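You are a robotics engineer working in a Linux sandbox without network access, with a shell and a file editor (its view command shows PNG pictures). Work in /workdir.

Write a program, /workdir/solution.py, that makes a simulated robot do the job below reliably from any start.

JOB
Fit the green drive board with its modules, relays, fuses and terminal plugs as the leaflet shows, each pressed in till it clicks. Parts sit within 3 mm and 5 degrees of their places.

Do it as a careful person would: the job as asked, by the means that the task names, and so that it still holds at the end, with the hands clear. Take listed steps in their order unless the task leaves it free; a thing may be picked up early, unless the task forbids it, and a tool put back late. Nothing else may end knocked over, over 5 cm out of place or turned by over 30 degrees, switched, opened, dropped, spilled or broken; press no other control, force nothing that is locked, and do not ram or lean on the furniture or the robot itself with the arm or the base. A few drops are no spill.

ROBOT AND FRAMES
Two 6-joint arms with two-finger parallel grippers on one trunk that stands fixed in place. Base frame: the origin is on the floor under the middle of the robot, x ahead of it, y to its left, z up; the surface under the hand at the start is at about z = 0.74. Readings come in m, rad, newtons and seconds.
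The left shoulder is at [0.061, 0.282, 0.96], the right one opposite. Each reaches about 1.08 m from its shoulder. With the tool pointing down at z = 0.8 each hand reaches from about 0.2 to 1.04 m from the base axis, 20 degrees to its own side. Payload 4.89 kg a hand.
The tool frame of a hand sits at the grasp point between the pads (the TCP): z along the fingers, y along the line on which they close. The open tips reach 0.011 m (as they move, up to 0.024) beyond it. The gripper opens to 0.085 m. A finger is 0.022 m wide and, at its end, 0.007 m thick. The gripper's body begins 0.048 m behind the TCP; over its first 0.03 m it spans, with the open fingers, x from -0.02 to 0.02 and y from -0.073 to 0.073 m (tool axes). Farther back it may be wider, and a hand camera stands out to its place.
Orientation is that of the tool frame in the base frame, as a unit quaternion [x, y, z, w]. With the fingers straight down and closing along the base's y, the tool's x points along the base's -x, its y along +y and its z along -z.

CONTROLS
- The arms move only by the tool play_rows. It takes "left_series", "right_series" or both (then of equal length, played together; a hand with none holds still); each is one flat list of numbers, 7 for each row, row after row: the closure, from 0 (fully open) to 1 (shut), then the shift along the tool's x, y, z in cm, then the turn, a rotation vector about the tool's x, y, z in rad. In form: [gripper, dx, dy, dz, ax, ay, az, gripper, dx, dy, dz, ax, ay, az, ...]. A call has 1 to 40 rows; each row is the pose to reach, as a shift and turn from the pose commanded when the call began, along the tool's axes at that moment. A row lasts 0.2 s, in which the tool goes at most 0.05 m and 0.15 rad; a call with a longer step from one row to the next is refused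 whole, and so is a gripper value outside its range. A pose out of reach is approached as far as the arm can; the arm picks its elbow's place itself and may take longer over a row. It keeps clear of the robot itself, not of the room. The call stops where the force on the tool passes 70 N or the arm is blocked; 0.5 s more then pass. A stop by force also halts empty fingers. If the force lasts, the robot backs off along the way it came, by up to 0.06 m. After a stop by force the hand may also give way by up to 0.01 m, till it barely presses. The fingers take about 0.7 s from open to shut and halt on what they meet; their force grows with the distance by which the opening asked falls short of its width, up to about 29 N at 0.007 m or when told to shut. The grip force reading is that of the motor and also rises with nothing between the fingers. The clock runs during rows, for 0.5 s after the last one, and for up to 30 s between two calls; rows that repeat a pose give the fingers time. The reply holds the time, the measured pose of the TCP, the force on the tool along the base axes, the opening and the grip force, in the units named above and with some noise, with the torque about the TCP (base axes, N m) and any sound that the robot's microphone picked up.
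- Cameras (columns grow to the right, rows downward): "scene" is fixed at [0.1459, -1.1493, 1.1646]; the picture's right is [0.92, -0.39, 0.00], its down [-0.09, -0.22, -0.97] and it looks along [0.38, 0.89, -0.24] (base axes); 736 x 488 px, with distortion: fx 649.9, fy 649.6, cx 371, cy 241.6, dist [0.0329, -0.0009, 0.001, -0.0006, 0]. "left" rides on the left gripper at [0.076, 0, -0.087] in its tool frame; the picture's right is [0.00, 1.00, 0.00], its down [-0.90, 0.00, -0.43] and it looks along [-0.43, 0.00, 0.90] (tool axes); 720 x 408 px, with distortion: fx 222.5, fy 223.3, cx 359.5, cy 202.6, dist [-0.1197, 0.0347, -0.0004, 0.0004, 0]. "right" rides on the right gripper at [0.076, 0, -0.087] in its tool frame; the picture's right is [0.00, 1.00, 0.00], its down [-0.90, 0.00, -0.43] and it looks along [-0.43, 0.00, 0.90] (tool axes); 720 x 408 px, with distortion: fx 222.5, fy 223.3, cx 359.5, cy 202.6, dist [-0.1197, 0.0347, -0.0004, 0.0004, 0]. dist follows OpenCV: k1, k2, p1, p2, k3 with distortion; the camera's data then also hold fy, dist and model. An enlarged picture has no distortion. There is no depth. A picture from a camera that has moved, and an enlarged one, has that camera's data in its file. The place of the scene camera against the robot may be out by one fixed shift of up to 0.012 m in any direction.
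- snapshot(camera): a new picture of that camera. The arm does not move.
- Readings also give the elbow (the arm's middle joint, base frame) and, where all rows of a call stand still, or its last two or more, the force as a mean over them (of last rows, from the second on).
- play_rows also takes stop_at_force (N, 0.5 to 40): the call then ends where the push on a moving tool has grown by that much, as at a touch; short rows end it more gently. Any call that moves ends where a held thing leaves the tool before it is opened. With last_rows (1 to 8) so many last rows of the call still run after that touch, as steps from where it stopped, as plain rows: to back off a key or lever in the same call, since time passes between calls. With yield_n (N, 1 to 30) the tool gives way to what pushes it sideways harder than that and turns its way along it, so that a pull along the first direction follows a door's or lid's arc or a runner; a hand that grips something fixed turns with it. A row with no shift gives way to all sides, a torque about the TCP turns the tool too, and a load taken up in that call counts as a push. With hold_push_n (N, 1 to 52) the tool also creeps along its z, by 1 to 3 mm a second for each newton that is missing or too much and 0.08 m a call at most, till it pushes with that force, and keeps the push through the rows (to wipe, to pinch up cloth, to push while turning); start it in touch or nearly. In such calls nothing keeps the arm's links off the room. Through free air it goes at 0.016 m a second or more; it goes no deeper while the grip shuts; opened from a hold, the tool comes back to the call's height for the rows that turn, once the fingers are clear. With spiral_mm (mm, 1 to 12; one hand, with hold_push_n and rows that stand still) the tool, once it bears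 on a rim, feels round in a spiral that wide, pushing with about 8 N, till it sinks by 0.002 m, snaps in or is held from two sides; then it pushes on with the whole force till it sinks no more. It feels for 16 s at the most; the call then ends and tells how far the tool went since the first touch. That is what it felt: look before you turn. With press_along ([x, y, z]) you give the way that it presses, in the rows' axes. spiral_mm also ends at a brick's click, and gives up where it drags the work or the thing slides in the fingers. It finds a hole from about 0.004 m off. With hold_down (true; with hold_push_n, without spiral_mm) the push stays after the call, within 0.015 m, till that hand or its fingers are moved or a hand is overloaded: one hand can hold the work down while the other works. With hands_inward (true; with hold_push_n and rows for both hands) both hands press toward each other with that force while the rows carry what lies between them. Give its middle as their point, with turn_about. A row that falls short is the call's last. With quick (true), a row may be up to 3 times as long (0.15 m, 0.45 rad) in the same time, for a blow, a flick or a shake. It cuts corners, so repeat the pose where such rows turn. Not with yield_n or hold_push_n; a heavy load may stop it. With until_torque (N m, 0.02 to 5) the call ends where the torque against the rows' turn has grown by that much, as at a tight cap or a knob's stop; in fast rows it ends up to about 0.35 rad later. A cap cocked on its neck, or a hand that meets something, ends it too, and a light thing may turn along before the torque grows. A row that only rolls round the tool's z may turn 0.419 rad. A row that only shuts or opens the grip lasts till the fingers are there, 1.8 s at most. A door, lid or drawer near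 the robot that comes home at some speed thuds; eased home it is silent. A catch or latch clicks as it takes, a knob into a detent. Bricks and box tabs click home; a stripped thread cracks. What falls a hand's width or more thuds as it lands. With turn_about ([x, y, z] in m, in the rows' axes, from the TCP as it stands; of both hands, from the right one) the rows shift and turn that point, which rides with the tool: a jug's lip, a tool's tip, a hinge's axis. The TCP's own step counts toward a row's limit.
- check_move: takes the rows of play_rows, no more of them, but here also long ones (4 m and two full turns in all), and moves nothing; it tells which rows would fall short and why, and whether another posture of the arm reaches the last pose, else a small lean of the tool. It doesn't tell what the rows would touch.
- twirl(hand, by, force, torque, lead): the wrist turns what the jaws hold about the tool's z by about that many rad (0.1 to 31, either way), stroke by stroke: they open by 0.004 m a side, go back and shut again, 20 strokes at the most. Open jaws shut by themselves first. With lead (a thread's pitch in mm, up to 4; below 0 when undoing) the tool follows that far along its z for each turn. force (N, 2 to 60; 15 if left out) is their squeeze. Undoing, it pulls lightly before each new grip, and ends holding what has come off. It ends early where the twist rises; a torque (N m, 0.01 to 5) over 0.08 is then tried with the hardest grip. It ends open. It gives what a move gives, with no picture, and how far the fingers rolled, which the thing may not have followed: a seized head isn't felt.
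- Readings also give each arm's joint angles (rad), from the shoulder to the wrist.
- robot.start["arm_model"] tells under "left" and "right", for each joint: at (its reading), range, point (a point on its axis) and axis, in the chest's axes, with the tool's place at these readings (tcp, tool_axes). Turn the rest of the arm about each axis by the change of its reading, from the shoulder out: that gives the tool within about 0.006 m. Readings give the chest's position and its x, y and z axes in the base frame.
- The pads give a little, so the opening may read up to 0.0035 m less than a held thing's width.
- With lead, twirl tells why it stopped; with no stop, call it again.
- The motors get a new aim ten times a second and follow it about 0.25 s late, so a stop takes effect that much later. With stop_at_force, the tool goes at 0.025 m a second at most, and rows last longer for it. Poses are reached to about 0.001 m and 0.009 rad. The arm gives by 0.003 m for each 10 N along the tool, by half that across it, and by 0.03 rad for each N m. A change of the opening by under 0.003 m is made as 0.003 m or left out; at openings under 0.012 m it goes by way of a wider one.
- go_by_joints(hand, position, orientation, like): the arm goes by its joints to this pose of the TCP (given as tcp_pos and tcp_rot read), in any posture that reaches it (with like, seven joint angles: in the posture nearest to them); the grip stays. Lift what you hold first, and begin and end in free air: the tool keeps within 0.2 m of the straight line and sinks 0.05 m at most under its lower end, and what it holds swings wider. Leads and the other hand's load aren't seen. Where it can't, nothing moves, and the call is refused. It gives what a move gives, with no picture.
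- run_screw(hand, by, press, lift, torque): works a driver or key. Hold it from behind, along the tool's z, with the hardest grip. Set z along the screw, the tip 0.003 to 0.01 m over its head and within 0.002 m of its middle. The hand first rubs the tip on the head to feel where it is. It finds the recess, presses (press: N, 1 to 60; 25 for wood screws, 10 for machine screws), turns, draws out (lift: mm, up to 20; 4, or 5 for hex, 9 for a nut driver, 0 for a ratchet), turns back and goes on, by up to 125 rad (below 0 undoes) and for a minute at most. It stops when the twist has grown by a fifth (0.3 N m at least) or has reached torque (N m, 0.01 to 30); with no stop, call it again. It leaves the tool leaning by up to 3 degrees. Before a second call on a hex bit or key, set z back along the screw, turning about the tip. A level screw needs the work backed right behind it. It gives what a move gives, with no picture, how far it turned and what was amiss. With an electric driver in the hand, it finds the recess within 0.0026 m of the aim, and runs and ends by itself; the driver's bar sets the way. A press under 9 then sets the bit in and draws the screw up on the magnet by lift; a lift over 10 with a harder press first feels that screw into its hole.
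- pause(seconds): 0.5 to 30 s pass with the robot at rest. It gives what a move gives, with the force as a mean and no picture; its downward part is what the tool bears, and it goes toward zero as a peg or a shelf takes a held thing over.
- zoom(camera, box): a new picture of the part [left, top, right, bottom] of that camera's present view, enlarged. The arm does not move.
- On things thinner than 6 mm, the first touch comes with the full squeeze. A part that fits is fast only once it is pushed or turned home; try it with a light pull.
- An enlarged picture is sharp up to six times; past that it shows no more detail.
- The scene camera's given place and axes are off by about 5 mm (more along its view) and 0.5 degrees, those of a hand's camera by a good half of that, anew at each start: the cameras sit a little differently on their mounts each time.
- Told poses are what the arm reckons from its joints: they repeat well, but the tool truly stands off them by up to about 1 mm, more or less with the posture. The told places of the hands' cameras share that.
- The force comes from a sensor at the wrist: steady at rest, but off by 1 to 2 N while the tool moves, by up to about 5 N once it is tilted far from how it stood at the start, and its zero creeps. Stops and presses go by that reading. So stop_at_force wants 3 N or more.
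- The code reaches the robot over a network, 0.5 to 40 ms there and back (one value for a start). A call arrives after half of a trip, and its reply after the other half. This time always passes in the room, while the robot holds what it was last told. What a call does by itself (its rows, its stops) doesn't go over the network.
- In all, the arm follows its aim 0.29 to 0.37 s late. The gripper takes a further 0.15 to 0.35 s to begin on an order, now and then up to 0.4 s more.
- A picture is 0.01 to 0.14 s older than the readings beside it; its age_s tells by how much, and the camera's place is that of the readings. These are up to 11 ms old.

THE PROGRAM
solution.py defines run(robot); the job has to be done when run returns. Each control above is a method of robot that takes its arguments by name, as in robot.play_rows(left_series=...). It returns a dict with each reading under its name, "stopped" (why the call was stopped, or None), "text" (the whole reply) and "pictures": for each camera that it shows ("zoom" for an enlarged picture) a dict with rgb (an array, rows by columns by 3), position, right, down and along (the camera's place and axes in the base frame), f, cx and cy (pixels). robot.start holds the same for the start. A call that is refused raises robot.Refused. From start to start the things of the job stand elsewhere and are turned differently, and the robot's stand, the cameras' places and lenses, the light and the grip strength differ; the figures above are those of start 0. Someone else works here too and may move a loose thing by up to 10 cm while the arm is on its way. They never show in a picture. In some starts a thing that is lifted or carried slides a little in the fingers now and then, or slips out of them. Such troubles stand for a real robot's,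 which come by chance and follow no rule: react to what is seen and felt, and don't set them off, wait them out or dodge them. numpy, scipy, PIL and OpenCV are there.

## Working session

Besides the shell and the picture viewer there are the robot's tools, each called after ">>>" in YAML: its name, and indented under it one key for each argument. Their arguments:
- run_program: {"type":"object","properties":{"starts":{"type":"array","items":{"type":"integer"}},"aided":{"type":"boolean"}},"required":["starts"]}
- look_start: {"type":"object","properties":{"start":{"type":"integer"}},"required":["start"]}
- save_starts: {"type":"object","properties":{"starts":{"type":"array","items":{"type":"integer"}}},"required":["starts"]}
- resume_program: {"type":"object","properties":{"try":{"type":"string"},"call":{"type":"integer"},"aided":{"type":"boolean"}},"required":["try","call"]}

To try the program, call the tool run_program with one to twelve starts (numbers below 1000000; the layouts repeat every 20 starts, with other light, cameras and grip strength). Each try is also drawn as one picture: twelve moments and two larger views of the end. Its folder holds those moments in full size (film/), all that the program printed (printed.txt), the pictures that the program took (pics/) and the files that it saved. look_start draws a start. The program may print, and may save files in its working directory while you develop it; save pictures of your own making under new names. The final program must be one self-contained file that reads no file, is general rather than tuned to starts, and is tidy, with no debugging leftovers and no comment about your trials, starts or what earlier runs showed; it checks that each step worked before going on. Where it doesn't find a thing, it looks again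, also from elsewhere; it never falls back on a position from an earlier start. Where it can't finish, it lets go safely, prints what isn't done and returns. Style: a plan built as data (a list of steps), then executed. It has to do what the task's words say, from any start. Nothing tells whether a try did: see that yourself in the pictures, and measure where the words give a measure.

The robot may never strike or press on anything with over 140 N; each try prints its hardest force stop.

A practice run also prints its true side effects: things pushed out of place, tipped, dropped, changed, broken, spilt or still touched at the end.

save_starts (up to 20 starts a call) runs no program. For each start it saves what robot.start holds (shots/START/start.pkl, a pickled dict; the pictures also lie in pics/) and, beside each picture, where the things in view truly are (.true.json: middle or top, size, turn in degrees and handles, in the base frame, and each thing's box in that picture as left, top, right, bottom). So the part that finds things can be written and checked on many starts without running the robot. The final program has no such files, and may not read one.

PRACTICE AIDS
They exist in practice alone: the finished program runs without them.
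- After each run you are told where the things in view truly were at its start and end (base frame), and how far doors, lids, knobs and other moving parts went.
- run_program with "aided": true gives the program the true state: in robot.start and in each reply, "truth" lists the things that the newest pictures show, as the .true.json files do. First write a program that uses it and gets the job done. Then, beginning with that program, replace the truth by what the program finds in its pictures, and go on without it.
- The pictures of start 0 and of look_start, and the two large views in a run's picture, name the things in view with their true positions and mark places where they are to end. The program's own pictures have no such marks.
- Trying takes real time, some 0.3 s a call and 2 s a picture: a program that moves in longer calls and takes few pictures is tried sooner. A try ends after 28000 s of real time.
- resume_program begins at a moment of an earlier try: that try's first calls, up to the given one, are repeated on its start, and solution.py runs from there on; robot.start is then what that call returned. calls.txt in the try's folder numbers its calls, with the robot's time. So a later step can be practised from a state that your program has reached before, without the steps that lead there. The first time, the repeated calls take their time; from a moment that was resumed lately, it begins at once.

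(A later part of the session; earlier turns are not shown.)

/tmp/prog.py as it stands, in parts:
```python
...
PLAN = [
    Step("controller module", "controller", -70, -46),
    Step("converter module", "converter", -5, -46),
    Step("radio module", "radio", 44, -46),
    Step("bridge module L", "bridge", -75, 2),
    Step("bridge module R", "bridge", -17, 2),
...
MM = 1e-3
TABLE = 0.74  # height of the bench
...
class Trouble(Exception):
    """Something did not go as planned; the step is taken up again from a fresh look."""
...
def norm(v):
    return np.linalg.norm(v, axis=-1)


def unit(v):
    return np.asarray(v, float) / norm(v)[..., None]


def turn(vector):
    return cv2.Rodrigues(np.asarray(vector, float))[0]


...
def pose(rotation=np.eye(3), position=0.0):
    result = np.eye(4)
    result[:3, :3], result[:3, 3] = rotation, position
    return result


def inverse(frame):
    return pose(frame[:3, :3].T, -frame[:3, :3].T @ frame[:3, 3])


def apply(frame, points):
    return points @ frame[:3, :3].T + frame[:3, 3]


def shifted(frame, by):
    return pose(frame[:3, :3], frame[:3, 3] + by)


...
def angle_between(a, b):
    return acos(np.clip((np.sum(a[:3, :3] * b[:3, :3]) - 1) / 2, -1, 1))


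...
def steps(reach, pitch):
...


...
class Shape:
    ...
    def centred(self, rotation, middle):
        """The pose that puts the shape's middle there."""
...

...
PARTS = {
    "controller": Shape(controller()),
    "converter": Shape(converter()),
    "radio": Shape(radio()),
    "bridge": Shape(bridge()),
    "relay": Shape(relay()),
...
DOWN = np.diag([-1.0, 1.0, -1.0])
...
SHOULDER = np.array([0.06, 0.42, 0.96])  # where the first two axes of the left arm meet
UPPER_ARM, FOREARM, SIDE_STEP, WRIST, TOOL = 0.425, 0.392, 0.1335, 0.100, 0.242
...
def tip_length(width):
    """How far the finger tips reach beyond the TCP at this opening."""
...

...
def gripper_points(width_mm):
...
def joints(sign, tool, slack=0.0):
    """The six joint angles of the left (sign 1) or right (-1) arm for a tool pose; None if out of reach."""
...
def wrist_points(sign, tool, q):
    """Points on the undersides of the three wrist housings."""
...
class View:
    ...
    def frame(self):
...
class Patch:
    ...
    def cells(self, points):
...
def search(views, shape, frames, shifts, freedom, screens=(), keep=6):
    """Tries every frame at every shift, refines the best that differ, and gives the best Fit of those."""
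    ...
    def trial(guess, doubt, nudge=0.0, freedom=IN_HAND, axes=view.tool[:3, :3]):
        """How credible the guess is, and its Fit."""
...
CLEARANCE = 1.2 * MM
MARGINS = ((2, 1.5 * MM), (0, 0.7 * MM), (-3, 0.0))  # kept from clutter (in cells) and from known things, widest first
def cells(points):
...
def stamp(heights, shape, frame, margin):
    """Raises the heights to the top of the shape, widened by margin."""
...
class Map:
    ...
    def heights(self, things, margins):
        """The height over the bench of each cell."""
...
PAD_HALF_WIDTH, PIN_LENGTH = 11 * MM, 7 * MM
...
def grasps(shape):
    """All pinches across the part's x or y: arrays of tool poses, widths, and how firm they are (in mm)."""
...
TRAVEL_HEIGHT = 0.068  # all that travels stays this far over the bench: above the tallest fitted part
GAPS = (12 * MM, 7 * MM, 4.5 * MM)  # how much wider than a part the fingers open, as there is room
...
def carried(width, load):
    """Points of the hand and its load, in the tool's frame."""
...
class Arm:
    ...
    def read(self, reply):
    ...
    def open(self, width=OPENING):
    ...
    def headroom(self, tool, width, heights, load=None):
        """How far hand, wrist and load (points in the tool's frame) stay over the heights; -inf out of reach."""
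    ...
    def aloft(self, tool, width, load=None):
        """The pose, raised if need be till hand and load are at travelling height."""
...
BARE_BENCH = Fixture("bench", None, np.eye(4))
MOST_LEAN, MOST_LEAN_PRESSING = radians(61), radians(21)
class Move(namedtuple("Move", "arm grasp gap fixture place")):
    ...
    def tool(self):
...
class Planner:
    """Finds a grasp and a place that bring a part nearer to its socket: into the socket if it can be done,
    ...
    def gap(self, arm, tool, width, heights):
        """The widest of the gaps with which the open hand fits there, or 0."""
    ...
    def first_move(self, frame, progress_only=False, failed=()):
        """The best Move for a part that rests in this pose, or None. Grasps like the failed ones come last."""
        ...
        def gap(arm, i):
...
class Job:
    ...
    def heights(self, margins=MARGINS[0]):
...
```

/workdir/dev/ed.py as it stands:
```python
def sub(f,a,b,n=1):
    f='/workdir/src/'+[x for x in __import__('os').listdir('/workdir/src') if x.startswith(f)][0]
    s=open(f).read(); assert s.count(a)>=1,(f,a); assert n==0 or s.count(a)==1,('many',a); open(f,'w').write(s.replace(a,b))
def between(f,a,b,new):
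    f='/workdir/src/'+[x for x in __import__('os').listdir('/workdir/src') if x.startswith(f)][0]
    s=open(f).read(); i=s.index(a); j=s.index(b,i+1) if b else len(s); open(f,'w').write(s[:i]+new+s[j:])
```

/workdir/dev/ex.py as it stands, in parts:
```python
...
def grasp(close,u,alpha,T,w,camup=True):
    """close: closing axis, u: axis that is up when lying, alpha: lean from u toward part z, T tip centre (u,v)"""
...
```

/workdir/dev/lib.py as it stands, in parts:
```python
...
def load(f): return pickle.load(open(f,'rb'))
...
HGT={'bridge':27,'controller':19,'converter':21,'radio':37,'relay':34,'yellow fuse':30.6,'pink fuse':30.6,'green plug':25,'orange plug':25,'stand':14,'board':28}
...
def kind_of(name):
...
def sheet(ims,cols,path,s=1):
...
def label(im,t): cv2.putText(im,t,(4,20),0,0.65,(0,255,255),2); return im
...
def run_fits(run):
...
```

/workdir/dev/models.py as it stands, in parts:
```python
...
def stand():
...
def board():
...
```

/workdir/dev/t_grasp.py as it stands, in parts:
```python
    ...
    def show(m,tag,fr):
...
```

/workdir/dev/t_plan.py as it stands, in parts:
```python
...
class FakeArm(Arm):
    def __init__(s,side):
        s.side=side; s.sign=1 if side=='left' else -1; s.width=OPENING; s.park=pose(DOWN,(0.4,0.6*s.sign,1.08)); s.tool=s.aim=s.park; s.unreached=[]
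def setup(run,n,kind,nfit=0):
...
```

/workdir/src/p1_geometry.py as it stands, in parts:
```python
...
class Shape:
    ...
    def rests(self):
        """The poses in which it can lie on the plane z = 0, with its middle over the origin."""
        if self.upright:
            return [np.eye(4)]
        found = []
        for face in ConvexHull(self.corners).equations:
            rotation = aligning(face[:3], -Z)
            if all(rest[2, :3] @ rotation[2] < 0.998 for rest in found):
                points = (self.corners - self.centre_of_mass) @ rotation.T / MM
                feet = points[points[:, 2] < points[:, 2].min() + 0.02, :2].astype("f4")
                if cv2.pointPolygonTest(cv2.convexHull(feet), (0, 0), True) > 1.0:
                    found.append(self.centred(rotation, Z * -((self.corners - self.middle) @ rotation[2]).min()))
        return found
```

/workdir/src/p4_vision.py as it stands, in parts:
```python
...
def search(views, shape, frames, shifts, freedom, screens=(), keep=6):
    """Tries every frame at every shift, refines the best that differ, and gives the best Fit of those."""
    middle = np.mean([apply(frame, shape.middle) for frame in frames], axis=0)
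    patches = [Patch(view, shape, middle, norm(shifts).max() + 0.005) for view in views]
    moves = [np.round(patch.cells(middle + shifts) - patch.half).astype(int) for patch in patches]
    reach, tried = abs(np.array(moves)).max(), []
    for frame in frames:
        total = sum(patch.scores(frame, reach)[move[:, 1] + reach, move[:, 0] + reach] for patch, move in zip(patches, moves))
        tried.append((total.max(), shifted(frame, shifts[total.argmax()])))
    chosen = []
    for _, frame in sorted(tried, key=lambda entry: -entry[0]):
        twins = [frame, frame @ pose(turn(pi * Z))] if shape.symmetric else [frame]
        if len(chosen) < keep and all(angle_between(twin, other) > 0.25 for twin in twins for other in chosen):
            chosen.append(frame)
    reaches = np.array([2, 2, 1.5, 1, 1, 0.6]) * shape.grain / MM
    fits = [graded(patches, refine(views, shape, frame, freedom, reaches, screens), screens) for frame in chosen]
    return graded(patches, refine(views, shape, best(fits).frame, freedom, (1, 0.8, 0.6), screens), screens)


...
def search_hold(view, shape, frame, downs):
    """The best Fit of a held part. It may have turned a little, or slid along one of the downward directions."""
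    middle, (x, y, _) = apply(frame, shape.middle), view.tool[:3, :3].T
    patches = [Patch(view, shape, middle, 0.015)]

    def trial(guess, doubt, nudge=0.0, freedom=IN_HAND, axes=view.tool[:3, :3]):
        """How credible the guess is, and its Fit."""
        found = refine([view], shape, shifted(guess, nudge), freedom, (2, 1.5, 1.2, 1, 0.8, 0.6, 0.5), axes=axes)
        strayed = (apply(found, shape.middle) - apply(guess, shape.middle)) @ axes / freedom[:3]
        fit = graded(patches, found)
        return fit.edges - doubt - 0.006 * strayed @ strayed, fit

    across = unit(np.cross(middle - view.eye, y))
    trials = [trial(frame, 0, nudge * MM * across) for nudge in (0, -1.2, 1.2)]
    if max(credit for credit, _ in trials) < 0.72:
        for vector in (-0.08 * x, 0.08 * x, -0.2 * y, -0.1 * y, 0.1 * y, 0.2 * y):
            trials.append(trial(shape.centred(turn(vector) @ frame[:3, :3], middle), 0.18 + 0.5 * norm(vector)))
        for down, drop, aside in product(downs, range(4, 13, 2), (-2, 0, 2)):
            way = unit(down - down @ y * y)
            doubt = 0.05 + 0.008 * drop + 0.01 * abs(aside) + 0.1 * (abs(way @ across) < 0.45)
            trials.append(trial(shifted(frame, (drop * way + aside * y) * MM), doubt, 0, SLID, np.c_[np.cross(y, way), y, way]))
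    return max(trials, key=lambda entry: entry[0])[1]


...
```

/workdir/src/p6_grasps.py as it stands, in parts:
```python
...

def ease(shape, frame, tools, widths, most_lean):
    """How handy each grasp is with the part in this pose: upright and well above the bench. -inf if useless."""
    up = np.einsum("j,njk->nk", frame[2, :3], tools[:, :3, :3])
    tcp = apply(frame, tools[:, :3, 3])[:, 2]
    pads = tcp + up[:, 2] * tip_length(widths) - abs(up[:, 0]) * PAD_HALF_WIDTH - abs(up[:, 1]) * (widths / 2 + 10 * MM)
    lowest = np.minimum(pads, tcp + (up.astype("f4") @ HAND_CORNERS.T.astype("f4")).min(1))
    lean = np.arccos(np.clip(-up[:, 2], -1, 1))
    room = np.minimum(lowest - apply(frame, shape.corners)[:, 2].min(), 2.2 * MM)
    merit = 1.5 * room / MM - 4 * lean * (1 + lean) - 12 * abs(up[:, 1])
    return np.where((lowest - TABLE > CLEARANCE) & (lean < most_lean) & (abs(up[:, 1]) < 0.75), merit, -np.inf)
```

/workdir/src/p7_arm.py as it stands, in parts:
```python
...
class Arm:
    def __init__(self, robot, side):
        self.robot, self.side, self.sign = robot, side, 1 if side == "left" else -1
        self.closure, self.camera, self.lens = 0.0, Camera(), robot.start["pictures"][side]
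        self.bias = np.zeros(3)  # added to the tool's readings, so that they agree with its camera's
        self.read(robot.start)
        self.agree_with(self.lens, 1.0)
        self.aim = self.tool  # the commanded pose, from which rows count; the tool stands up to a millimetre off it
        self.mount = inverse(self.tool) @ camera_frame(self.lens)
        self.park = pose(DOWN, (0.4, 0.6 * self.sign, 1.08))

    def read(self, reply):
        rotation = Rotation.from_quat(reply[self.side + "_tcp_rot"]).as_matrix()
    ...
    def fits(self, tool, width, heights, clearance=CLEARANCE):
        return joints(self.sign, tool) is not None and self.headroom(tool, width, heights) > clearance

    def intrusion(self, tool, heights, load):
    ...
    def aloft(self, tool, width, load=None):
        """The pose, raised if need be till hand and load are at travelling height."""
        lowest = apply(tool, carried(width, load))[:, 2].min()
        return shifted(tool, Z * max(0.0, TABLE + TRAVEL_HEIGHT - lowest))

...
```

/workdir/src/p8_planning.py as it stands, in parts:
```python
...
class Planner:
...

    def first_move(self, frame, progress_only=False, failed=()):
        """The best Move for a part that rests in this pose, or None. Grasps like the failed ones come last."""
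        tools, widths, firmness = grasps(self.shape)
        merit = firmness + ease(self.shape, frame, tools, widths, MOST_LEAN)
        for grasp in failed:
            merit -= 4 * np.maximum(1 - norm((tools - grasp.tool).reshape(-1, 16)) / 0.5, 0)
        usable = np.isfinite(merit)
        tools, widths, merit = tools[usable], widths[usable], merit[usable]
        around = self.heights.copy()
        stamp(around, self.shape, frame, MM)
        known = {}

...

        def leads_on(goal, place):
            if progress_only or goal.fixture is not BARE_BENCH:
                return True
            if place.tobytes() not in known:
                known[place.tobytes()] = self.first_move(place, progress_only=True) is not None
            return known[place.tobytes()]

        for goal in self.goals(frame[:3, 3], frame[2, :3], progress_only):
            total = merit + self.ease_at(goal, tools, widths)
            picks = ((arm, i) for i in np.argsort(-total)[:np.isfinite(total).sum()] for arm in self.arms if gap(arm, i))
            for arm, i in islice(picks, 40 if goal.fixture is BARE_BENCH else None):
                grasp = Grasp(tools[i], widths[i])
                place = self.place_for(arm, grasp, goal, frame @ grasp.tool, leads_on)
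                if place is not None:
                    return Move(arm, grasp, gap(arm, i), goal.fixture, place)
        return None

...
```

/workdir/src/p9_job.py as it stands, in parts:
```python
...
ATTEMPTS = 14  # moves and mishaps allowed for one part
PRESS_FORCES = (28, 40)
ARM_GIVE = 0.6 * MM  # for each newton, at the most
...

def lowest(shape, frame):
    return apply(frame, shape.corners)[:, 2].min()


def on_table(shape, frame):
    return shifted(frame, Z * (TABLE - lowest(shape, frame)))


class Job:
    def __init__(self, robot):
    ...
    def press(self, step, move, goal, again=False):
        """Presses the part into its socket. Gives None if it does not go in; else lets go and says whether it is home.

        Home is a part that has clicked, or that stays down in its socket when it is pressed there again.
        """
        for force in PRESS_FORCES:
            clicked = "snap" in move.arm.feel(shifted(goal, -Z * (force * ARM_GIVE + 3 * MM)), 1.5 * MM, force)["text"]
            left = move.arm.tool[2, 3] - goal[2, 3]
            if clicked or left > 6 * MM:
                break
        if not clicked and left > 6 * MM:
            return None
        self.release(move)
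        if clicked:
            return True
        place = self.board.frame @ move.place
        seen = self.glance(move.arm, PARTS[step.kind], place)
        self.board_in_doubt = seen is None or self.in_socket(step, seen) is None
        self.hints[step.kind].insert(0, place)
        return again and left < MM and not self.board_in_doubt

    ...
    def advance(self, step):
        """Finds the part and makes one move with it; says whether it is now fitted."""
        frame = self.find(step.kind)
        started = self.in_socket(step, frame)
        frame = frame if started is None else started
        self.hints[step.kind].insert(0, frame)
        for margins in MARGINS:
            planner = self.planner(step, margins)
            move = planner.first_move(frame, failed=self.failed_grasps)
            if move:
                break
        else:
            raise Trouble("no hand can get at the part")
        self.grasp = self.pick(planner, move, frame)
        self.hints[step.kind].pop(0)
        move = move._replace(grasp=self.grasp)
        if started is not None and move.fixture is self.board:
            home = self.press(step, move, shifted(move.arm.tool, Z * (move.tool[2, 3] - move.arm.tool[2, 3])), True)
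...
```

```bash
cd /workdir/dev; cat > t_hold3.py <<'E'
from lib import *
import re
for pat in sys.argv[1:]:
  for run in sorted(glob.glob('/workdir/runs/'+pat)):
    F=run_fits(run); first=False; base=[]; out=[]
    log=open(run+'/log.txt').read().split('\n')
    for i,(ns,k,T,w) in enumerate(F):
        if w=='glance': first=True
        if w=='nominal' and first:
            first=False; d_=load(f'{run}/v{ns[0]:03d}.pkl'); sh=PARTS[k]; est=F[i+1][2]; ax=d_['tool'][:3,:3]
            ts=[t for t in d_['truth'] or [] if kind_of(t['name'])==k]
            if not ts: continue
            t=min(ts,key=lambda t:norm(t['centre']-T[:3,3])); c=lambda A:apply(A,Z*HGT[k]*5e-4)
            mv=(c(est)-c(T))@ax*1e3; tr=(t['centre']-c(T))@ax*1e3
            j=[n for n,l in enumerate(log) if f'hold {ns[0]} ' in l][0]
            res=next((re.search(r'(True|False|None)',l)[1] for l in log[j:] if re.search(r'\] (press|set_down) ',l) and 'RAISED' not in l),'?')
            if norm(mv)>0.75 or res!='True': out.append(f"{run[14:]} v{ns[0]} {d_['side'][0]} {k:12s} est {mv.round(1)} true {tr.round(1)} lean {np.degrees(acos(-ax[2,2])):.0f} -> {res}")
            else: base.append((d_['side'],tr-mv))
    for side in ('left','right'):
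        b=np.array([x for s,x in base if s==side])
        if len(b): print(run[14:],side,len(b),'base',b.mean(0).round(1),'sd',b.std(0).round(1))
    print('\n'.join('   '+o for o in out))
E
python3 t_hold3.py '016_*' '017_*' '019_*' 2>&1 | grep -v '^$' | cut -c1-150
```

```text
016_start0 left 6 base [ 0.8 -0.4 -0.1] sd [0.2 0.3 0.4]
016_start0 right 19 base [ 0.3 -0.1  0.2] sd [0.7 0.5 0.6]
   016_start0 v63 r bridge       est [-0.1 -0.   3.9] true [-0.3 -0.1  4.1] lean 0 -> True
   016_start0 v111 l pink fuse    est [-1.5 -0.1  1.3] true [ 0.8  0.5 -1.3] lean 50 -> True
   016_start0 v128 r yellow fuse  est [-0.2 -0.2 -0.1] true [ 0.5 -0.4  0.4] lean 7 -> False
   016_start0 v135 r yellow fuse  est [-0. -0. -0.] true [-0.2 -0.5 -0.5] lean 40 -> False
016_start1 left 13 base [0.3 0.1 0.1] sd [0.4 0.3 0.4]
016_start1 right 6 base [ 0.6  0.3 -0.2] sd [0.9 0.5 0.4]
   016_start1 v72 r relay        est [-0.6 -0.2  1.9] true [ 1.9 -0.2 -0. ] lean 60 -> True
   016_start1 v114 r pink fuse    est [ 0.1 -0.   0.1] true [1.7 0.7 0.2] lean 50 -> False
   016_start1 v123 r pink fuse    est [0.  0.1 0. ] true [0.9 1.1 0.8] lean 0 -> None
   016_start1 v132 r yellow fuse  est [-0.1 -0.2 -0. ] true [ 1.8  0.4 -0.5] lean 50 -> False
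   016_start1 v141 r yellow fuse  est [ 0.  -0.1 -0. ] true [ 1.3  1.  -0.3] lean 0 -> None
016_start2 left 12 base [ 0.5 -0.2  0.1] sd [0.6 0.3 0.5]
016_start2 right 9 base [ 0.7 -0.2  0.2] sd [0.5 0.5 0.8]
   016_start2 v54 l bridge       est [ 0.3 -0.   2.2] true [ 0.7 -0.1  3.6] lean 0 -> True
   016_start2 v61 r bridge       est [-0.1  0.1  6. ] true [0.4 0.2 7.4] lean 0 -> True
016_start3 left 6 base [ 0.8 -0.1  0.2] sd [0.7 0.7 0.3]
016_start3 right 13 base [ 0.6  0.2 -0.1] sd [0.6 0.4 0.4]
   016_start3 v27 r converter    est [-0.  -0.8 -0. ] true [ 0.1 -0.2  0.9] lean 0 -> True
   016_start3 v71 r bridge       est [ 0.3 -0.7  0.1] true [ 0.6 -0.4  0.6] lean 0 -> True
   016_start3 v137 r pink fuse    est [-0.2 -0.3 -0.1] true [ 0.2 -0.7  0.4] lean 40 -> False
   016_start3 v175 r green plug   est [-3.  -0.2  2.6] true [-0.7 -0.  -0.3] lean 40 -> True
   016_start3 v187 r green plug   est [-1.7 -0.3  1.2] true [ 0.5  0.3 -1.3] lean 40 -> True
017_start10 left 10 base [ 0.3  0.  -0.3] sd [0.4 0.5 0.4]
017_start10 right 10 base [ 0.3  0.  -0.5] sd [0.9 0.4 0.8]
   017_start10 v20 l controller   est [ 0.  -0.1  4. ] true [ 0.4 -0.3  3. ] lean 0 -> True
   017_start10 v148 r green plug   est [ 0.9 -0.   0.6] true [-0.4 -0.9  2. ] lean 0 -> True
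   017_start10 v155 r green plug   est [-0.7  0.1 -0.5] true [-0.4  0.7 -1.1] lean 0 -> True
017_start11 left 11 base [ 0.1 -0.1  0.2] sd [0.5 0.3 0.4]
017_start11 right 8 base [ 0.5 -0.1 -0.3] sd [0.5 0.5 0.4]
   017_start11 v83 r relay        est [-0.8  0.2 -0.6] true [-0.7 -0.1  0.2] lean 0 -> True
   017_start11 v105 r pink fuse    est [-0.7 -0.1 -0.6] true [ 1.2 -0.1 -0.6] lean 50 -> True
   017_start11 v122 r yellow fuse  est [-1.   0.  -0.7] true [-1.2  0.  -1.4] lean 0 -> True
   017_start11 v141 l green plug   est [0.9 0.3 0.7] true [0.5 0.5 0.7] lean 45 -> True
017_start4 left 3 base [ 0.7 -0.3 -0. ] sd [0.  0.2 0.4]
017_start4 right 18 base [ 0.2 -0.2 -0.4] sd [0.6 0.4 0.5]
   017_start4 v23 l controller   est [-0.7 -0.1 -0.5] true [-0.2 -0.5  0.1] lean 5 -> True
   017_start4 v33 r converter    est [ 1.1 -0.   0.8] true [0.4 0.4 2.4] lean 0 -> True
   017_start4 v60 l radio        est [-0.2 -0.  -0.1] true [ 0.2 -0.5  0.2] lean 0 -> False
   017_start4 v85 r bridge       est [-0.  -0.1  4.2] true [ 0.5 -0.2  3.8] lean 1 -> True
   017_start4 v128 r pink fuse    est [-0.8  0.  -0.5] true [-1.6 -0.8 -0.1] lean 40 -> True
   017_start4 v200 r green plug   est [0.9 0.4 0.7] true [1.3 0.2 0. ] lean 40 -> True
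017_start5 left 3 base [ 0.1 -0.4 -0.3] sd [0.1 0.3 0.3]
017_start5 right 1 base [ 0.2  0.3 -0.2] sd [0. 0. 0.]
   017_start5 v34 l radio        est [-0.3  0.7 -0.2] true [-0.8  0.7 -0.5] lean 60 -> True
017_start6 left 13 base [ 0.2 -0.3 -0. ] sd [0.6 0.5 0.3]
017_start6 right 7 base [ 0.1  0.  -0.3] sd [0.4 0.2 0.4]
   017_start6 v66 l bridge       est [0.9 0.  0.7] true [ 2.2 -0.3  1.7] lean 20 -> True
   017_start6 v74 r relay        est [ 0.8 -0.1  0.5] true [ 1.4 -0.1 -0.4] lean 45 -> True
   017_start6 v103 r pink fuse    est [-0.   0.1 -0. ] true [-0.5 -0.4  0.3] lean 40 -> False
   017_start6 v132 r yellow fuse  est [0.9 0.2 0.7] true [ 1.6 -0.3 -0.8] lean 0 -> True
017_start7 left 7 base [ 0.4 -0.3  0.1] sd [0.4 0.4 0.6]
017_start7 right 12 base [ 0.4 -0.  -0.3] sd [0.7 0.3 0.3]
   017_start7 v39 l radio        est [-0.6 -0.1 -0.6] true [-0.8  0.6 -0.5] lean 0 -> True
   017_start7 v113 r yellow fuse  est [-0.6  0.4 -0.5] true [ 0.5 -0.2 -1. ] lean 45 -> True
   017_start7 v130 l orange plug  est [-0.   0.3  3.8] true [1.8 0.5 2.3] lean 0 -> True
   017_start7 v149 l green plug   est [1.  0.3 0.7] true [-0.1  0.1  0.6] lean 40 -> True
017_start8 left 13 base [ 0.1 -0.1 -0.2] sd [0.7 0.9 0.3]
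017_start8 right 5 base [ 0.1 -0.1 -0.3] sd [0.4 0.3 0.2]
   017_start8 v68 r relay        est [-0.9  0.3 -0.6] true [-1.4  0.8  0.4] lean 45 -> True
   017_start8 v137 l orange plug  est [-0.1  0.1  3.4] true [ 1.  -0.6  2.1] lean 0 -> True
   017_start8 v144 r green plug   est [0.9 0.3 0.7] true [ 1.6  0.4 -0.1] lean 40 -> True
017_start9 left 10 base [0.1 0.2 0. ] sd [0.3 0.3 0.4]
017_start9 right 11 base [ 0.6 -0.3 -0.3] sd [0.5 0.4 0.4]
   017_start9 v125 r orange plug  est [-0.7  0.4 -0.5] true [-0.   0.2 -1.9] lean 50 -> True
   017_start9 v130 l orange plug  est [ 0.1 -0.3  0. ] true [ 0.3 -0.4 -0.2] lean 0 -> None
   017_start9 v139 r green plug   est [-0.9  0.5 -0.6] true [-0.2  0.2  0.3] lean 0 -> True
019_start12 left 14 base [0.1 0.1 0. ] sd [0.4 0.3 0.6]
019_start12 right 6 base [ 0.3 -0.2 -0.3] sd [0.6 0.5 0.4]
   019_start12 v65 l relay        est [0.8 0.1 0.6] true [0.5 0.3 1.3] lean 45 -> True
   019_start12 v145 l green plug   est [-0.9  0.  -0.6] true [-1.1  0.5  0.1] lean 45 -> True
019_start13 left 5 base [ 0.2 -0.5  0. ] sd [0.8 0.5 0.2]
019_start13 right 2 base [ 0.8 -0.2 -0.3] sd [0.  0.2 0.1]
   019_start13 v60 r relay        est [-0.7  0.3 -0.6] true [-1.6  0.2 -0.6] lean 45 -> True
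019_start14 left 9 base [ 0.6  0.1 -0.1] sd [0.5 0.4 0.3]
019_start14 right 10 base [ 0.7 -0.5 -0.1] sd [0.7 0.4 0.5]
   019_start14 v43 r radio        est [1.1 0.5 0.9] true [0.6 0.1 2.7] lean 15 -> True
   019_start14 v98 r pink fuse    est [-0.2  0.8 -0.1] true [ 0.7 -0.1 -1.4] lean 50 -> True
   019_start14 v115 r yellow fuse  est [ 1.  -0.2  0.7] true [-0.5 -0.4  3.3] lean 0 -> True
   019_start14 v156 l green plug   est [ 0.7 -0.1  0.6] true [ 0.4 -0.3  0.6] lean 0 -> True
019_start15 left 10 base [ 0.2  0.  -0.2] sd [0.5 0.3 0.3]
019_start15 right 10 base [ 0.8 -0.  -0.3] sd [0.5 0.4 0.4]
   019_start15 v101 r yellow fuse  est [0.9 0.5 0.7] true [ 1.2  0.1 -0.4] lean 0 -> True
019_start16 left 6 base [ 0.3 -0.  -0.1] sd [0.3 0.4 0.4]
019_start16 right 4 base [ 0.6 -0.2  0.1] sd [0.5 0.3 0.3]
   019_start16 v63 l bridge       est [-0.7 -0.1 -0.5] true [-0.2  0.3  0.2] lean 0 -> True
019_start17 left 8 base [ 0.3 -0.1 -0.1] sd [0.3 0.5 0.5]
019_start17 right 9 base [ 0.2  0.  -0.4] sd [0.7 0.3 0.5]
   019_start17 v75 r relay        est [ 0.  -0.   3.7] true [ 0.9 -0.2  4. ] lean 0 -> True
   019_start17 v94 l pink fuse    est [ 0.9 -0.   0.5] true [-1.1 -0.6  3.1] lean 40 -> False
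   019_start17 v113 r yellow fuse  est [-0.6  0.3 -0.5] true [ 1.4 -0.1 -1.1] lean 50 -> True
   019_start17 v125 l orange plug  est [-0.6  0.2 -0.5] true [ 0.5 -0.1 -0.3] lean 40 -> True
   019_start17 v142 r green plug   est [0.9 0.  0.7] true [ 0.7 -0.2  1.6] lean 0 -> None
019_start18 left 14 base [ 0.  -0.2  0. ] sd [0.7 0.4 0.7]
019_start18 right 6 base [ 0.4 -0.1 -0.5] sd [0.5 0.5 0.5]
   019_start18 v61 r bridge       est [0.1 0.1 3.9] true [0.4 0.1 3.3] lean 0 -> True
   019_start18 v68 l relay        est [1.1 0.1 0.7] true [1.9 0.8 1.2] lean 45 -> True
   019_start18 v107 l pink fuse    est [-0.  0. -0.] true [-0.7 -0.1 -7. ] lean 0 -> False
   019_start18 v169 l green plug   est [0.8 0.3 0.6] true [-0.   0.1 -0.4] lean 40 -> True
019_start19 left 8 base [ 0.2  0.1 -0.2] sd [0.4 0.4 0.4]
019_start19 right 10 base [ 0.1 -0.2 -0.6] sd [1.  0.4 0.3]
   019_start19 v70 r relay        est [0.4 0.1 4.3] true [ 0.2 -0.9  4.6] lean 5 -> True
   019_start19 v82 l relay        est [ 0.8 -0.2  0.6] true [ 0.3 -0.4  0.8] lean 0 -> True
   019_start19 v89 r pink fuse    est [-0.7 -0.1 -0.6] true [ 0.5 -0.6 -0. ] lean 1 -> True
   019_start19 v106 l yellow fuse  est [-0.7  0.1 -0.5] true [ 0.1  0.4 -0.4] lean 50 -> True
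   019_start19 v123 l orange plug  est [ 1.  -0.2  0.8] true [-0.3  0.4  2.5] lean 0 -> None
   019_start19 v133 r orange plug  est [0. 0. 0.] true [-2.2 -0.1 -0.5] lean 15 -> False
019_start5 left 10 base [-0.1 -0.1  0.1] sd [0.3 0.3 0.4]
019_start5 right 11 base [ 0.1  0.2 -0.4] sd [0.8 0.3 0.4]
   019_start5 v85 r relay        est [ 0.9 -0.3  0.7] true [ 0.6  0.4 -0.3] lean 0 -> True
```

```bash
cd /workdir/dev; grep -h -E 'out of reach|fell short' ../runs/01[3-9]_*/log.txt | grep -v RAISED | cut -c1-260 | awk '{k=$8$9; if(!(k in s)){s[k]=1; print}}' | head -20
cat > t_sh.py <<'E'
from lib import *
rows=[]
for run in sorted(glob.glob('/workdir/runs/01[679]_*')):
    for f in sorted(glob.glob(run+'/v*.pkl')):
        d_=load(f); s=1 if d_['side']=='left' else -1; w=apply(d_['tool'],-TOOL*Z)
        rows.append((norm(w-SHOULDER*(1,-s,1)),run[14:],f[-7:-4],d_['side'],w.round(2),d_['tool'][:3,2].round(2)))
rows.sort(key=lambda r:r[0])
for r in rows[:12]: print('%.3f'%r[0],*r[1:])
print(len(rows),[sum(r[0]<t for r in rows) for t in (0.26,0.28,0.3,0.33)])
E
python3 t_sh.py; python3 sm.py '01[679]_*' | grep -E 'P:None|MISS' | cut -c1-200
```

```text
[c461 v121 t1081 cpu129]    rows right 18 {'stop_at_force': 5} [460.1 256.8 783. ] [-0.4, -0.1, -0.8] 0.0365  right hand out of reach, approached as far as the arm can: row 14 (row 14: the arm would meet the other arm; short by 0.005 m and 0.0 rad)
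[c350 v99 t838 cpu145]    rows left 9 {} [ 383.1 -200.6  851. ] [1.4, -2.1, -0.4] 0.0396  left hand out of reach, approached as far as the arm can: row 4 (row 4: the arm would meet the other arm; short by 0.033 m and 0.105 rad)
0.266 017_start9 121 right [0.31 0.33 1.  ] [ 0.63 -0.31 -0.71]
0.286 017_start9 124 right [0.31 0.3  1.02] [ 0.6  -0.22 -0.77]
0.299 017_start10 103 right [0.27 0.21 1.01] [ 0.44 -0.54 -0.72]
0.330 019_start18 168 left [ 0.38 -0.34  0.99] [ 0.74 -0.2  -0.64]
0.342 019_start15 119 left [ 0.36 -0.26  0.99] [ 0.29  0.71 -0.64]
0.342 016_start2 183 left [ 0.36 -0.27  1.  ] [ 0.61  0.39 -0.69]
0.357 019_start17 069 right [0.3  0.16 1.  ] [ 0.4  -0.58 -0.71]
0.357 016_start2 079 right [0.39 0.29 1.  ] [ 0.3  -0.65 -0.7 ]
0.370 017_start8 067 right [0.38 0.24 1.  ] [ 0.14 -0.69 -0.71]
0.377 019_start14 128 left [ 0.28 -0.12  1.02] [ 0.41  0.49 -0.77]
0.377 019_start14 127 left [ 0.28 -0.12  1.02] [ 0.41  0.49 -0.77]
0.378 016_start3 162 right [0.35 0.18 0.98] [ 0.55 -0.57 -0.61]
3346 [np.int64(0), np.int64(1), np.int64(3), np.int64(3)]
c478 v133 yellow  up0.0 r>fuse e50 MISS e56 MISS e53 MISS e70
c398 v112 pink fu up0.0 r>fuse e65(0.1 -0.0 0.0|-0 -6 0) MISS e51 MISS e51
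c433 v121 pink fu up1.0 r>board e58 P:None e66 *snap P:True
c466 v130 yellow  up0.0 r>fuse e64(-0.1 -0.2 -0.1|-0 -5 -0) MISS e51 MISS e52
c501 v139 yellow  up1.0 r>board e70 P:None e60 *snap P:True
c479 v135 pink fu up0.0 r>fuse e63 MISS e72
c371 v101 pink fu up0.0 r>fuse e88 e75 MISS e87
c497 v128 orange  up1.0 l>board e83 P:None e78 *snap P:True
c329 v92 pink fu up0.0 l>fuse e71(0.9 -0.0 0.6|-0 0 -0) MISS e68
c525 v140 green p up1.0 r>board e82(0.9 0.0 0.7|0 -0 0) P:None e83 P:None e80 *snap P:True
c467 v121 orange  up1.0 l>board e81(1.1 -0.2 0.8|-0 0 0) P:None e74 P:None e65 P:False
```

```bash
cd /workdir/dev; python3 - <<'E'
from ed import *
sub('p7','''        self.park = pose(DOWN, (0.4, 0.6 * self.sign, 1.08))
''','''        self.park = pose(DOWN, (0.4, 0.6 * self.sign, 1.08))
        self.keep_out = [(SHOULDER * (1, -self.sign, 1), 0.32)]  # balls (middle, radius) in which the wrist cannot be
''')
sub('p7','''            if reply["stopped"] or norm(self.tool[:3, 3] - stretch[-1][:3, 3]) > 0.012 \\
                    or angle_between(self.tool, stretch[-1]) > 0.03:
                raise Trouble(f"the {self.side} arm did not get there ({reply['stopped'] or 'it fell short'})")
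''','''            if reply["stopped"]:
                raise Trouble(f"the {self.side} arm was stopped on its way ({reply['stopped']})")
            if norm(self.tool[:3, 3] - stretch[-1][:3, 3]) > 0.012 or angle_between(self.tool, stretch[-1]) > 0.03:
                self.keep_out.append((apply(poses[-1], -TOOL * Z), 0.09))
                raise Trouble(f"the {self.side} arm fell short")
''')
sub('p7','''        return joints(self.sign, tool) is not None and self.headroom(tool, width, heights) > clearance
''','''        return (joints(self.sign, tool) is not None and self.headroom(tool, width, heights) > clearance
                and all(norm(apply(tool, -TOOL * Z) - middle) > radius for middle, radius in self.keep_out))
''')
sub('p4','''        tried.append((total.max(), shifted(frame, shifts[total.argmax()])))
''','''        total = total - np.maximum(TABLE - 3 * MM - lowest(shape, frame) - shifts[:, 2], 0)  # nothing sinks into the bench
        tried.append((total.max(), shifted(frame, shifts[total.argmax()])))
''')
sub('p9','''def lowest(shape, frame):
    return apply(frame, shape.corners)[:, 2].min()


def on_table(shape, frame):
    return shifted(frame, Z * (TABLE - lowest(shape, frame)))


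''','')
sub('p1','''                    found.append(self.centred(rotation, Z * -((self.corners - self.middle) @ rotation[2]).min()))
        return found

''','''                    found.append(self.centred(rotation, Z * -((self.corners - self.middle) @ rotation[2]).min()))
        return found


def lowest(shape, frame):
    return apply(frame, shape.corners)[:, 2].min()


def on_table(shape, frame):
    return shifted(frame, Z * (TABLE - lowest(shape, frame)))

''')
sub('p9','PRESS_FORCES = (28, 40)','PRESS_FORCES = (12, 28, 40)')
sub('p9','left > 6 * MM','left > 5 * MM',0)
sub('t_plan' if False else 'p6','''    lowest = np.minimum(pads,''','''    low = np.minimum(pads,''')
sub('p6','''np.minimum(lowest - apply(frame, shape.corners)[:, 2].min(), 2.2 * MM)''','''np.minimum(low - lowest(shape, frame), 2.2 * MM)''')
sub('p6','''(lowest - TABLE > CLEARANCE)''','''(low - TABLE > CLEARANCE)''')
sub('p7','''        lowest = apply(tool, carried(width, load))[:, 2].min()
        return shifted(tool, Z * max(0.0, TABLE + TRAVEL_HEIGHT - lowest))''','''        low = apply(tool, carried(width, load))[:, 2].min()
        return shifted(tool, Z * max(0.0, TABLE + TRAVEL_HEIGHT - low))''')
E
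sed -i 's/s.unreached=\[\]/s.keep_out=[(SHOULDER*(1,-s.sign,1),0.32)]/' t_plan.py
python3 t_plan.py 019_start16 99 7; python3 show.py 019_start13 2 1 69 70; cp ../pics/show.png ../pics/a.png; python3 t_plan.py 019_start13 70 6
```

```text
406 usable
right 316 316 316
left 406 406 290
('right', 'bench', array([[-0.868, -0.497, -0.017,  0.392],
       [-0.497,  0.868, -0.01 , -0.26 ],
       [ 0.02 , -0.   , -1.   ,  0.766],
       [ 0.   ,  0.   ,  0.   ,  1.   ]]))
8408 usable
right 2496 2116 0
left 0 0 0
None
```

View /workdir/pics/a.png

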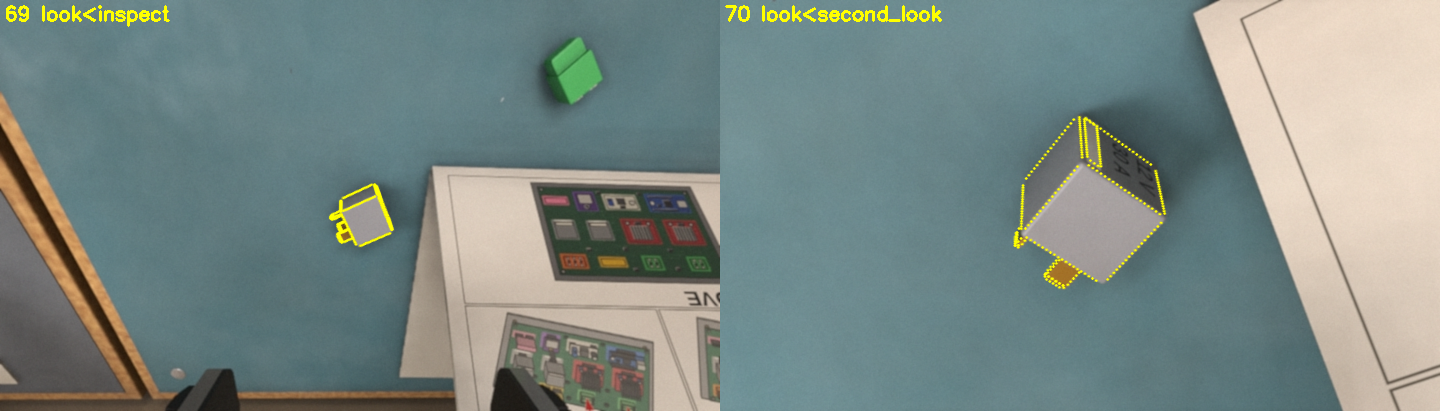

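View /workdir/pics/show.png

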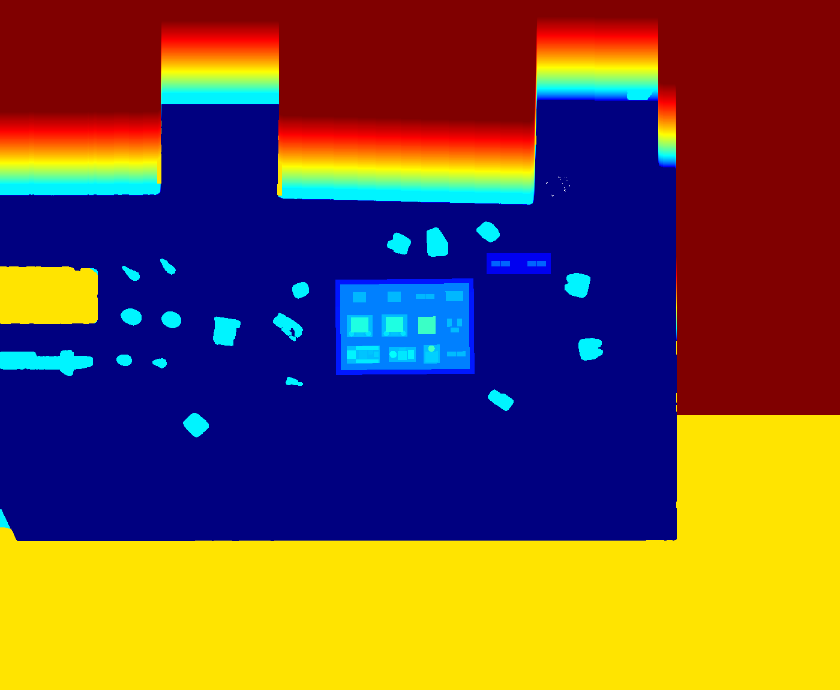

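```bash
cd /workdir/dev; python3 - <<'E'
from ed import *
sub('p6','''def ease(shape, frame,''','''def rough_grasps(shape, frame):
    """Level pinches of a resting part from any side, on its edges if need be; given as by grasps."""
    points, centre, found = apply(frame, shape.edge_points), apply(frame, shape.centre_of_mass), []
    for yaw, lean, height in product(steps(pi, pi / 36)[1:], steps(pi / 4, pi / 12), (3 * MM, 7 * MM)):
        axes = turn(yaw * Z) @ turn(lean * Y) @ DOWN
        tips = centre + axes[:, 2] * PAD_HALF_WIDTH
        tips[2] = lowest(shape, frame) + height + PAD_HALF_WIDTH * abs(sin(lean))
        aside, across, beyond = ((points - tips) @ axes).T
        held = (abs(aside) < PAD_HALF_WIDTH) & (beyond < 0)
        if held.any():
            low, high = (across - shape.edge_radius)[held].min(), (across + shape.edge_radius)[held].max()
            tool = pose(axes, tips + axes @ (0, (low + high) / 2, -tip_length(high - low)))
            found.append((inverse(frame) @ tool, high - low, 0.3 * (low - high) / MM))
    return [np.array(column) for column in zip(*found)]


def ease(shape, frame,''')
sub('p8','''    def first_move(self, frame, progress_only=False, failed=()):
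        """The best Move for a part that rests in this pose, or None. Grasps like the failed ones come last."""
        tools, widths, firmness = grasps(self.shape)
''','''    def first_move(self, frame, progress_only=False, failed=(), rough=False):
        """The best Move for a part that rests in this pose, or None. Grasps like the failed ones come last.

        A rough move only fetches the part out of a tight corner, and tilts it as little as it can.
        """
        goals = self.goals(frame[:3, 3], frame[2, :3], progress_only)
        if rough:
            goals = sorted((goal for goal in goals if goal.fixture is BARE_BENCH),
                           key=lambda goal: -goal.places[0][2, :3] @ frame[2, :3])
        tools, widths, firmness = rough_grasps(self.shape, frame) if rough else grasps(self.shape)
''')
sub('p8','''        for goal in self.goals(frame[:3, 3], frame[2, :3], progress_only):
            total''','''        for goal in goals:
            total''')
sub('p9','''        for margins in MARGINS:
            planner = self.planner(step, margins)
            move = planner.first_move(frame, failed=self.failed_grasps)
''','''        for rough, margins in product((False, True), MARGINS):
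            planner = self.planner(step, margins)
            move = planner.first_move(frame, failed=self.failed_grasps, rough=rough)
''')
sub('p4','''    across = unit(np.cross(middle - view.eye, y))
    trials = [trial(frame, 0, nudge * MM * across) for nudge in (0, -1.2, 1.2)]
''','''    across = unit(np.cross(middle - view.eye, y))
    across *= np.sign(across @ downs[0]) or 1
    sunk = shifted(frame, (0.5 * across + 1.2 * unit(downs[0] - downs[0] @ y * y)) * MM)
    trials = [trial(frame, 0), trial(frame, 0, -1.2 * MM * across), trial(sunk, 0.03)]
''')
E
cat > t_r13.py <<'E'
from t_plan import *
run='/workdir/runs/019_start13'; m,board,stand,T=setup(run,70,'relay',6); sh=PARTS['relay']; arms=[FakeArm('right'),FakeArm('left')]
for mg in MARGINS:
    t=time.time(); H=m.heights([board.thing,stand.thing],mg); mv=Planner(PLAN[6],arms,board,stand,H).first_move(T,rough=True)
    print(time.time()-t, mv and (mv.arm.side,mv.fixture.name,mv.grasp.width,mv.gap,(T@mv.grasp.tool).round(3),mv.place.round(3)))
print(T.round(3))
E
python3 t_r13.py
```

```text
0.4256093502044678 None
0.33250951766967773 None
0.32680749893188477 None
[[ 0.     0.91  -0.415  0.997]
 [ 0.     0.415  0.91  -0.297]
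 [ 1.    -0.     0.     0.753]
 [ 0.     0.     0.     1.   ]]
```

```bash
cd /workdir/dev; cat > t_r13b.py <<'E'
from t_plan import *
run='/workdir/runs/019_start13'; m,board,stand,T=setup(run,70,'relay',6); sh=PARTS['relay']; arm=FakeArm('right')
tools,widths,firm=rough_grasps(sh,T); merit=firm+ease(sh,T,tools,widths,MOST_LEAN); ok=np.flatnonzero(np.isfinite(merit)); print(len(tools),len(ok))
ok=[i for i in ok if joints(arm.sign,T@tools[i]) is not None]; print(len(ok))
H=m.heights([board.thing,stand.thing],MARGINS[1]); A=H.copy(); stamp(A,sh,T,MM)
for name,HH in (('H',H),('A',A)):
    res=[]
    for i in ok:
        tool=T@tools[i]; pts=np.vstack([apply(tool,gripper_points(round((widths[i]+GAPS[-1])/MM))),wrist_points(-1,tool,joints(-1,tool))])
        h=HH[cells(pts)]; gap=np.where(h>0,pts[:,2]-TABLE-h,1); k=gap.argmin()
        res.append((gap[k],i,apply(inverse(tool),pts[k])*1e3,pts[k]*1e3,tool[:3,2],tool[:3,1],joints(-1,arm.aloft(tool,widths[i])) is not None))
    res.sort(key=lambda r:-r[0]); print(name,sum(r[0]>0 for r in res))
    for r in res[:40:4]: print('  %.1f'%(r[0]*1e3),r[2].round(),r[3].round(),'z',r[4].round(2),'y',r[5].round(2),r[6],'w %.1f'%(widths[r[1]]*1e3))
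E
python3 t_r13b.py
```

```text
1008 1008
338
H 0
  -9.2 [-20.  58. -14.] [ 989. -222.  795.] z [ 0.7  -0.06 -0.71] y [0.09 1.   0.  ] True w 39.6
  -27.8 [-20.  58. -14.] [ 998. -223.  794.] z [ 0.5  -0.04 -0.87] y [0.09 1.   0.  ] True w 39.6
  -33.2 [-20.  58. -14.] [ 999. -222.  791.] z [ 0.68 -0.18 -0.71] y [0.26 0.97 0.  ] True w 39.2
  -39.2 [-20.  58. -14.] [1004. -223.  795.] z [ 0.66 -0.24 -0.71] y [0.34 0.94 0.  ] True w 38.3
  -43.2 [-20.  58. -14.] [1004. -223.  791.] z [ 0.66 -0.24 -0.71] y [0.34 0.94 0.  ] True w 38.6
  -47.6 [-20.  58. -14.] [1006. -223.  790.] z [ 0.26 -0.02 -0.97] y [0.09 1.   0.  ] True w 39.6
  -49.8 [ 20. -58. -14.] [1007. -224.  790.] z [ 0.48 -0.13 -0.87] y [-0.26 -0.97 -0.  ] True w 39.2
  -55.8 [-20.  58. -14.] [1012. -226.  794.] z [ 0.47 -0.17 -0.87] y [0.34 0.94 0.  ] True w 38.6
  -57.6 [-20.  58. -14.] [1011. -225.  790.] z [ 0.25 -0.04 -0.97] y [0.17 0.98 0.  ] True w 39.5
  -61.2 [-20.  57. -13.] [1013. -227.  791.] z [ 0.61 -0.35 -0.71] y [0.5  0.87 0.  ] True w 36.3
A 0
  -9.2 [-20.  58. -14.] [ 989. -222.  795.] z [ 0.7  -0.06 -0.71] y [0.09 1.   0.  ] True w 39.6
  -27.8 [-20.  58. -14.] [ 998. -223.  794.] z [ 0.5  -0.04 -0.87] y [0.09 1.   0.  ] True w 39.6
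  -33.2 [-20.  58. -14.] [ 999. -222.  791.] z [ 0.68 -0.18 -0.71] y [0.26 0.97 0.  ] True w 39.2
  -39.2 [-20.  58. -14.] [1004. -223.  795.] z [ 0.66 -0.24 -0.71] y [0.34 0.94 0.  ] True w 38.3
  -43.2 [-20.  58. -14.] [1004. -223.  791.] z [ 0.66 -0.24 -0.71] y [0.34 0.94 0.  ] True w 38.6
  -47.6 [-20.  58. -14.] [1006. -223.  790.] z [ 0.26 -0.02 -0.97] y [0.09 1.   0.  ] True w 39.6
  -49.8 [ 20. -58. -14.] [1007. -224.  790.] z [ 0.48 -0.13 -0.87] y [-0.26 -0.97 -0.  ] True w 39.2
  -55.8 [-20.  58. -14.] [1012. -226.  794.] z [ 0.47 -0.17 -0.87] y [0.34 0.94 0.  ] True w 38.6
  -57.6 [-20.  58. -14.] [1011. -225.  790.] z [ 0.25 -0.04 -0.97] y [0.17 0.98 0.  ] True w 39.5
  -61.2 [-20.  57. -13.] [1013. -227.  791.] z [ 0.61 -0.35 -0.71] y [0.5  0.87 0.  ] True w 36.3
```

```bash
cd /workdir/dev; cat > t_r13c.py <<'E'
from t_plan import *
run='/workdir/runs/019_start13'; m,board,stand,T=setup(run,70,'relay',6); sh=PARTS['relay']; arm=FakeArm('right')
tools,widths,firm=rough_grasps(sh,T)
H=m.heights([board.thing,stand.thing],MARGINS[1])
print(apply(T,sh.middle))
for x in (0.94,0.95,0.96,0.97,0.98,1.0,1.05,1.1):
    row=H[cells(np.array([[x,y,0] for y in np.arange(-0.26,-0.2,0.004)]))]; print(x,(row*1e3).round())
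for i in range(len(tools)):
    tool=T@tools[i]
    if abs(tool[2,2]+0.707)>0.01 or i%2==0 or tool[0,2]<-0.01: continue
    az=round(np.degrees(atan2(tool[1,2],tool[0,2])))
    if az%15: continue
    q=joints(-1,tool)
    if q is None: print(az,'cam',tool[2,0].round(1),'unreach'); continue
    pts=np.vstack([apply(tool,gripper_points(round((widths[i]+GAPS[-1])/MM))),wrist_points(-1,tool,q)])
    h=H[cells(pts)]; gap=np.where(h>0,pts[:,2]-TABLE-h,1); k=gap.argmin()
    print(az,'cam',tool[2,0].round(1),'gap %.1f'%(gap[k]*1e3),(apply(inverse(tool),pts[k])*1e3).round(),(pts[k]*1e3).round(),'w %.1f'%(widths[i]*1e3))
E
python3 t_r13c.py
```

```text
[ 0.9902 -0.281   0.753 ]
0.94 [0. 0. 0. 0. 0. 0. 0. 0. 0. 0. 0. 0. 0. 0. 0.]
0.95 [0. 0. 0. 0. 0. 0. 0. 0. 0. 0. 0. 0. 0. 0. 0.]
0.96 [0. 0. 0. 0. 0. 0. 2. 6. 6. 6. 4. 4. 4. 4. 4.]
0.97 [ 0.  0.  0.  0.  0. 16. 38. 38. 38. 38. 38. 38. 38. 38. 38.]
0.98 [ 0.  0.  0.  0.  0. 36. 42. 46. 46. 46. 44. 44. 44. 44. 44.]
1.0 [ 0.  0.  0.  0.  0. 76. 82. 86. 86. 86. 84. 84. 84. 84. 84.]
1.05 [  0.   0.   0.   0.   0. 176. 182. 186. 186. 186. 184. 184. 184. 184. 184.]
1.1 [  0.   0.   0.   0.  42. 276. 280. 280. 280. 280. 280. 280. 280. 280. 280.]
15 cam 0.7 gap -212.6 [-180.  126. -231.] [ 733. -480.  807.] w 36.9
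30 cam 0.7 gap -210.2 [-196.   56. -250.] [ 738. -491.  810.] w 35.7
45 cam 0.7 gap -198.7 [-198.    4. -269.] [ 754. -522.  821.] w 38.1
60 cam 0.7 gap -179.9 [-183.  -50. -281.] [ 779. -545.  840.] w 38.3
75 cam 0.7 gap -154.9 [-152.  -95. -285.] [ 815. -560.  865.] w 36.2
-90 cam -0.7 unreach
90 cam 0.7 unreach
-75 cam -0.7 unreach
-60 cam -0.7 gap -96.2 [  7.  53. -13.] [1023. -231.  776.] w 28.0
-45 cam -0.7 gap -78.0 [-13.  55. -13.] [1021. -233.  790.] w 32.4
-30 cam -0.7 gap -57.3 [-20.  56. -13.] [1013. -227.  795.] w 34.7
-15 cam -0.7 gap -29.2 [-20.  58. -14.] [ 999. -222.  795.] w 39.2
0 cam -0.7 gap -170.3 [ 103. -199. -215.] [ 755. -479.  850.] w 39.3
15 cam -0.7 gap -212.6 [ 180. -126. -231.] [ 733. -480.  807.] w 36.9
30 cam -0.7 gap -210.2 [ 196.  -56. -250.] [ 738. -491.  810.] w 35.7
45 cam -0.7 gap -198.7 [ 198.   -4. -269.] [ 754. -522.  821.] w 38.1
60 cam -0.7 gap -179.9 [ 183.   50. -281.] [ 779. -545.  840.] w 38.3
75 cam -0.7 gap -154.9 [ 152.   95. -285.] [ 815. -560.  865.] w 36.2
90 cam -0.7 unreach
-90 cam 0.7 unreach
-75 cam 0.7 unreach
-60 cam 0.7 gap -96.2 [ -7. -53. -13.] [1023. -231.  776.] w 28.0
-45 cam 0.7 gap -78.0 [ 13. -55. -13.] [1021. -233.  790.] w 32.4
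-30 cam 0.7 gap -57.3 [ 20. -56. -13.] [1013. -227.  795.] w 34.7
-15 cam 0.7 gap -29.2 [ 20. -58. -14.] [ 999. -222.  795.] w 39.2
0 cam 0.7 unreach
```

```bash
cd /workdir/dev; ls ../shots ../shots/13 ../shots/13/pics; python3 - <<'E'
from lib import *
ims=[label(cv2.imread(glob.glob(f'/workdir/shots/{s}/pics/*scene.png')[0]),str(s)) for s in range(20)]
sheet(ims,5,'/workdir/pics/show.png',0.5)
sheet([cv2.imread(glob.glob(f'/workdir/shots/13/pics/*{c}.png')[0]) for c in ('scene','right')],2,'/workdir/pics/a.png',1)
E
```

```text
../shots:
0
1
10
11
12
13
14
15
16
17
18
19
2
3
4
5
6
7
8
9

../shots/13:
pics
start.pkl

../shots/13/pics:
000_left.json
000_left.png
000_left.true.json
000_right.json
000_right.png
000_right.true.json
000_scene.json
000_scene.png
000_scene.true.json
```

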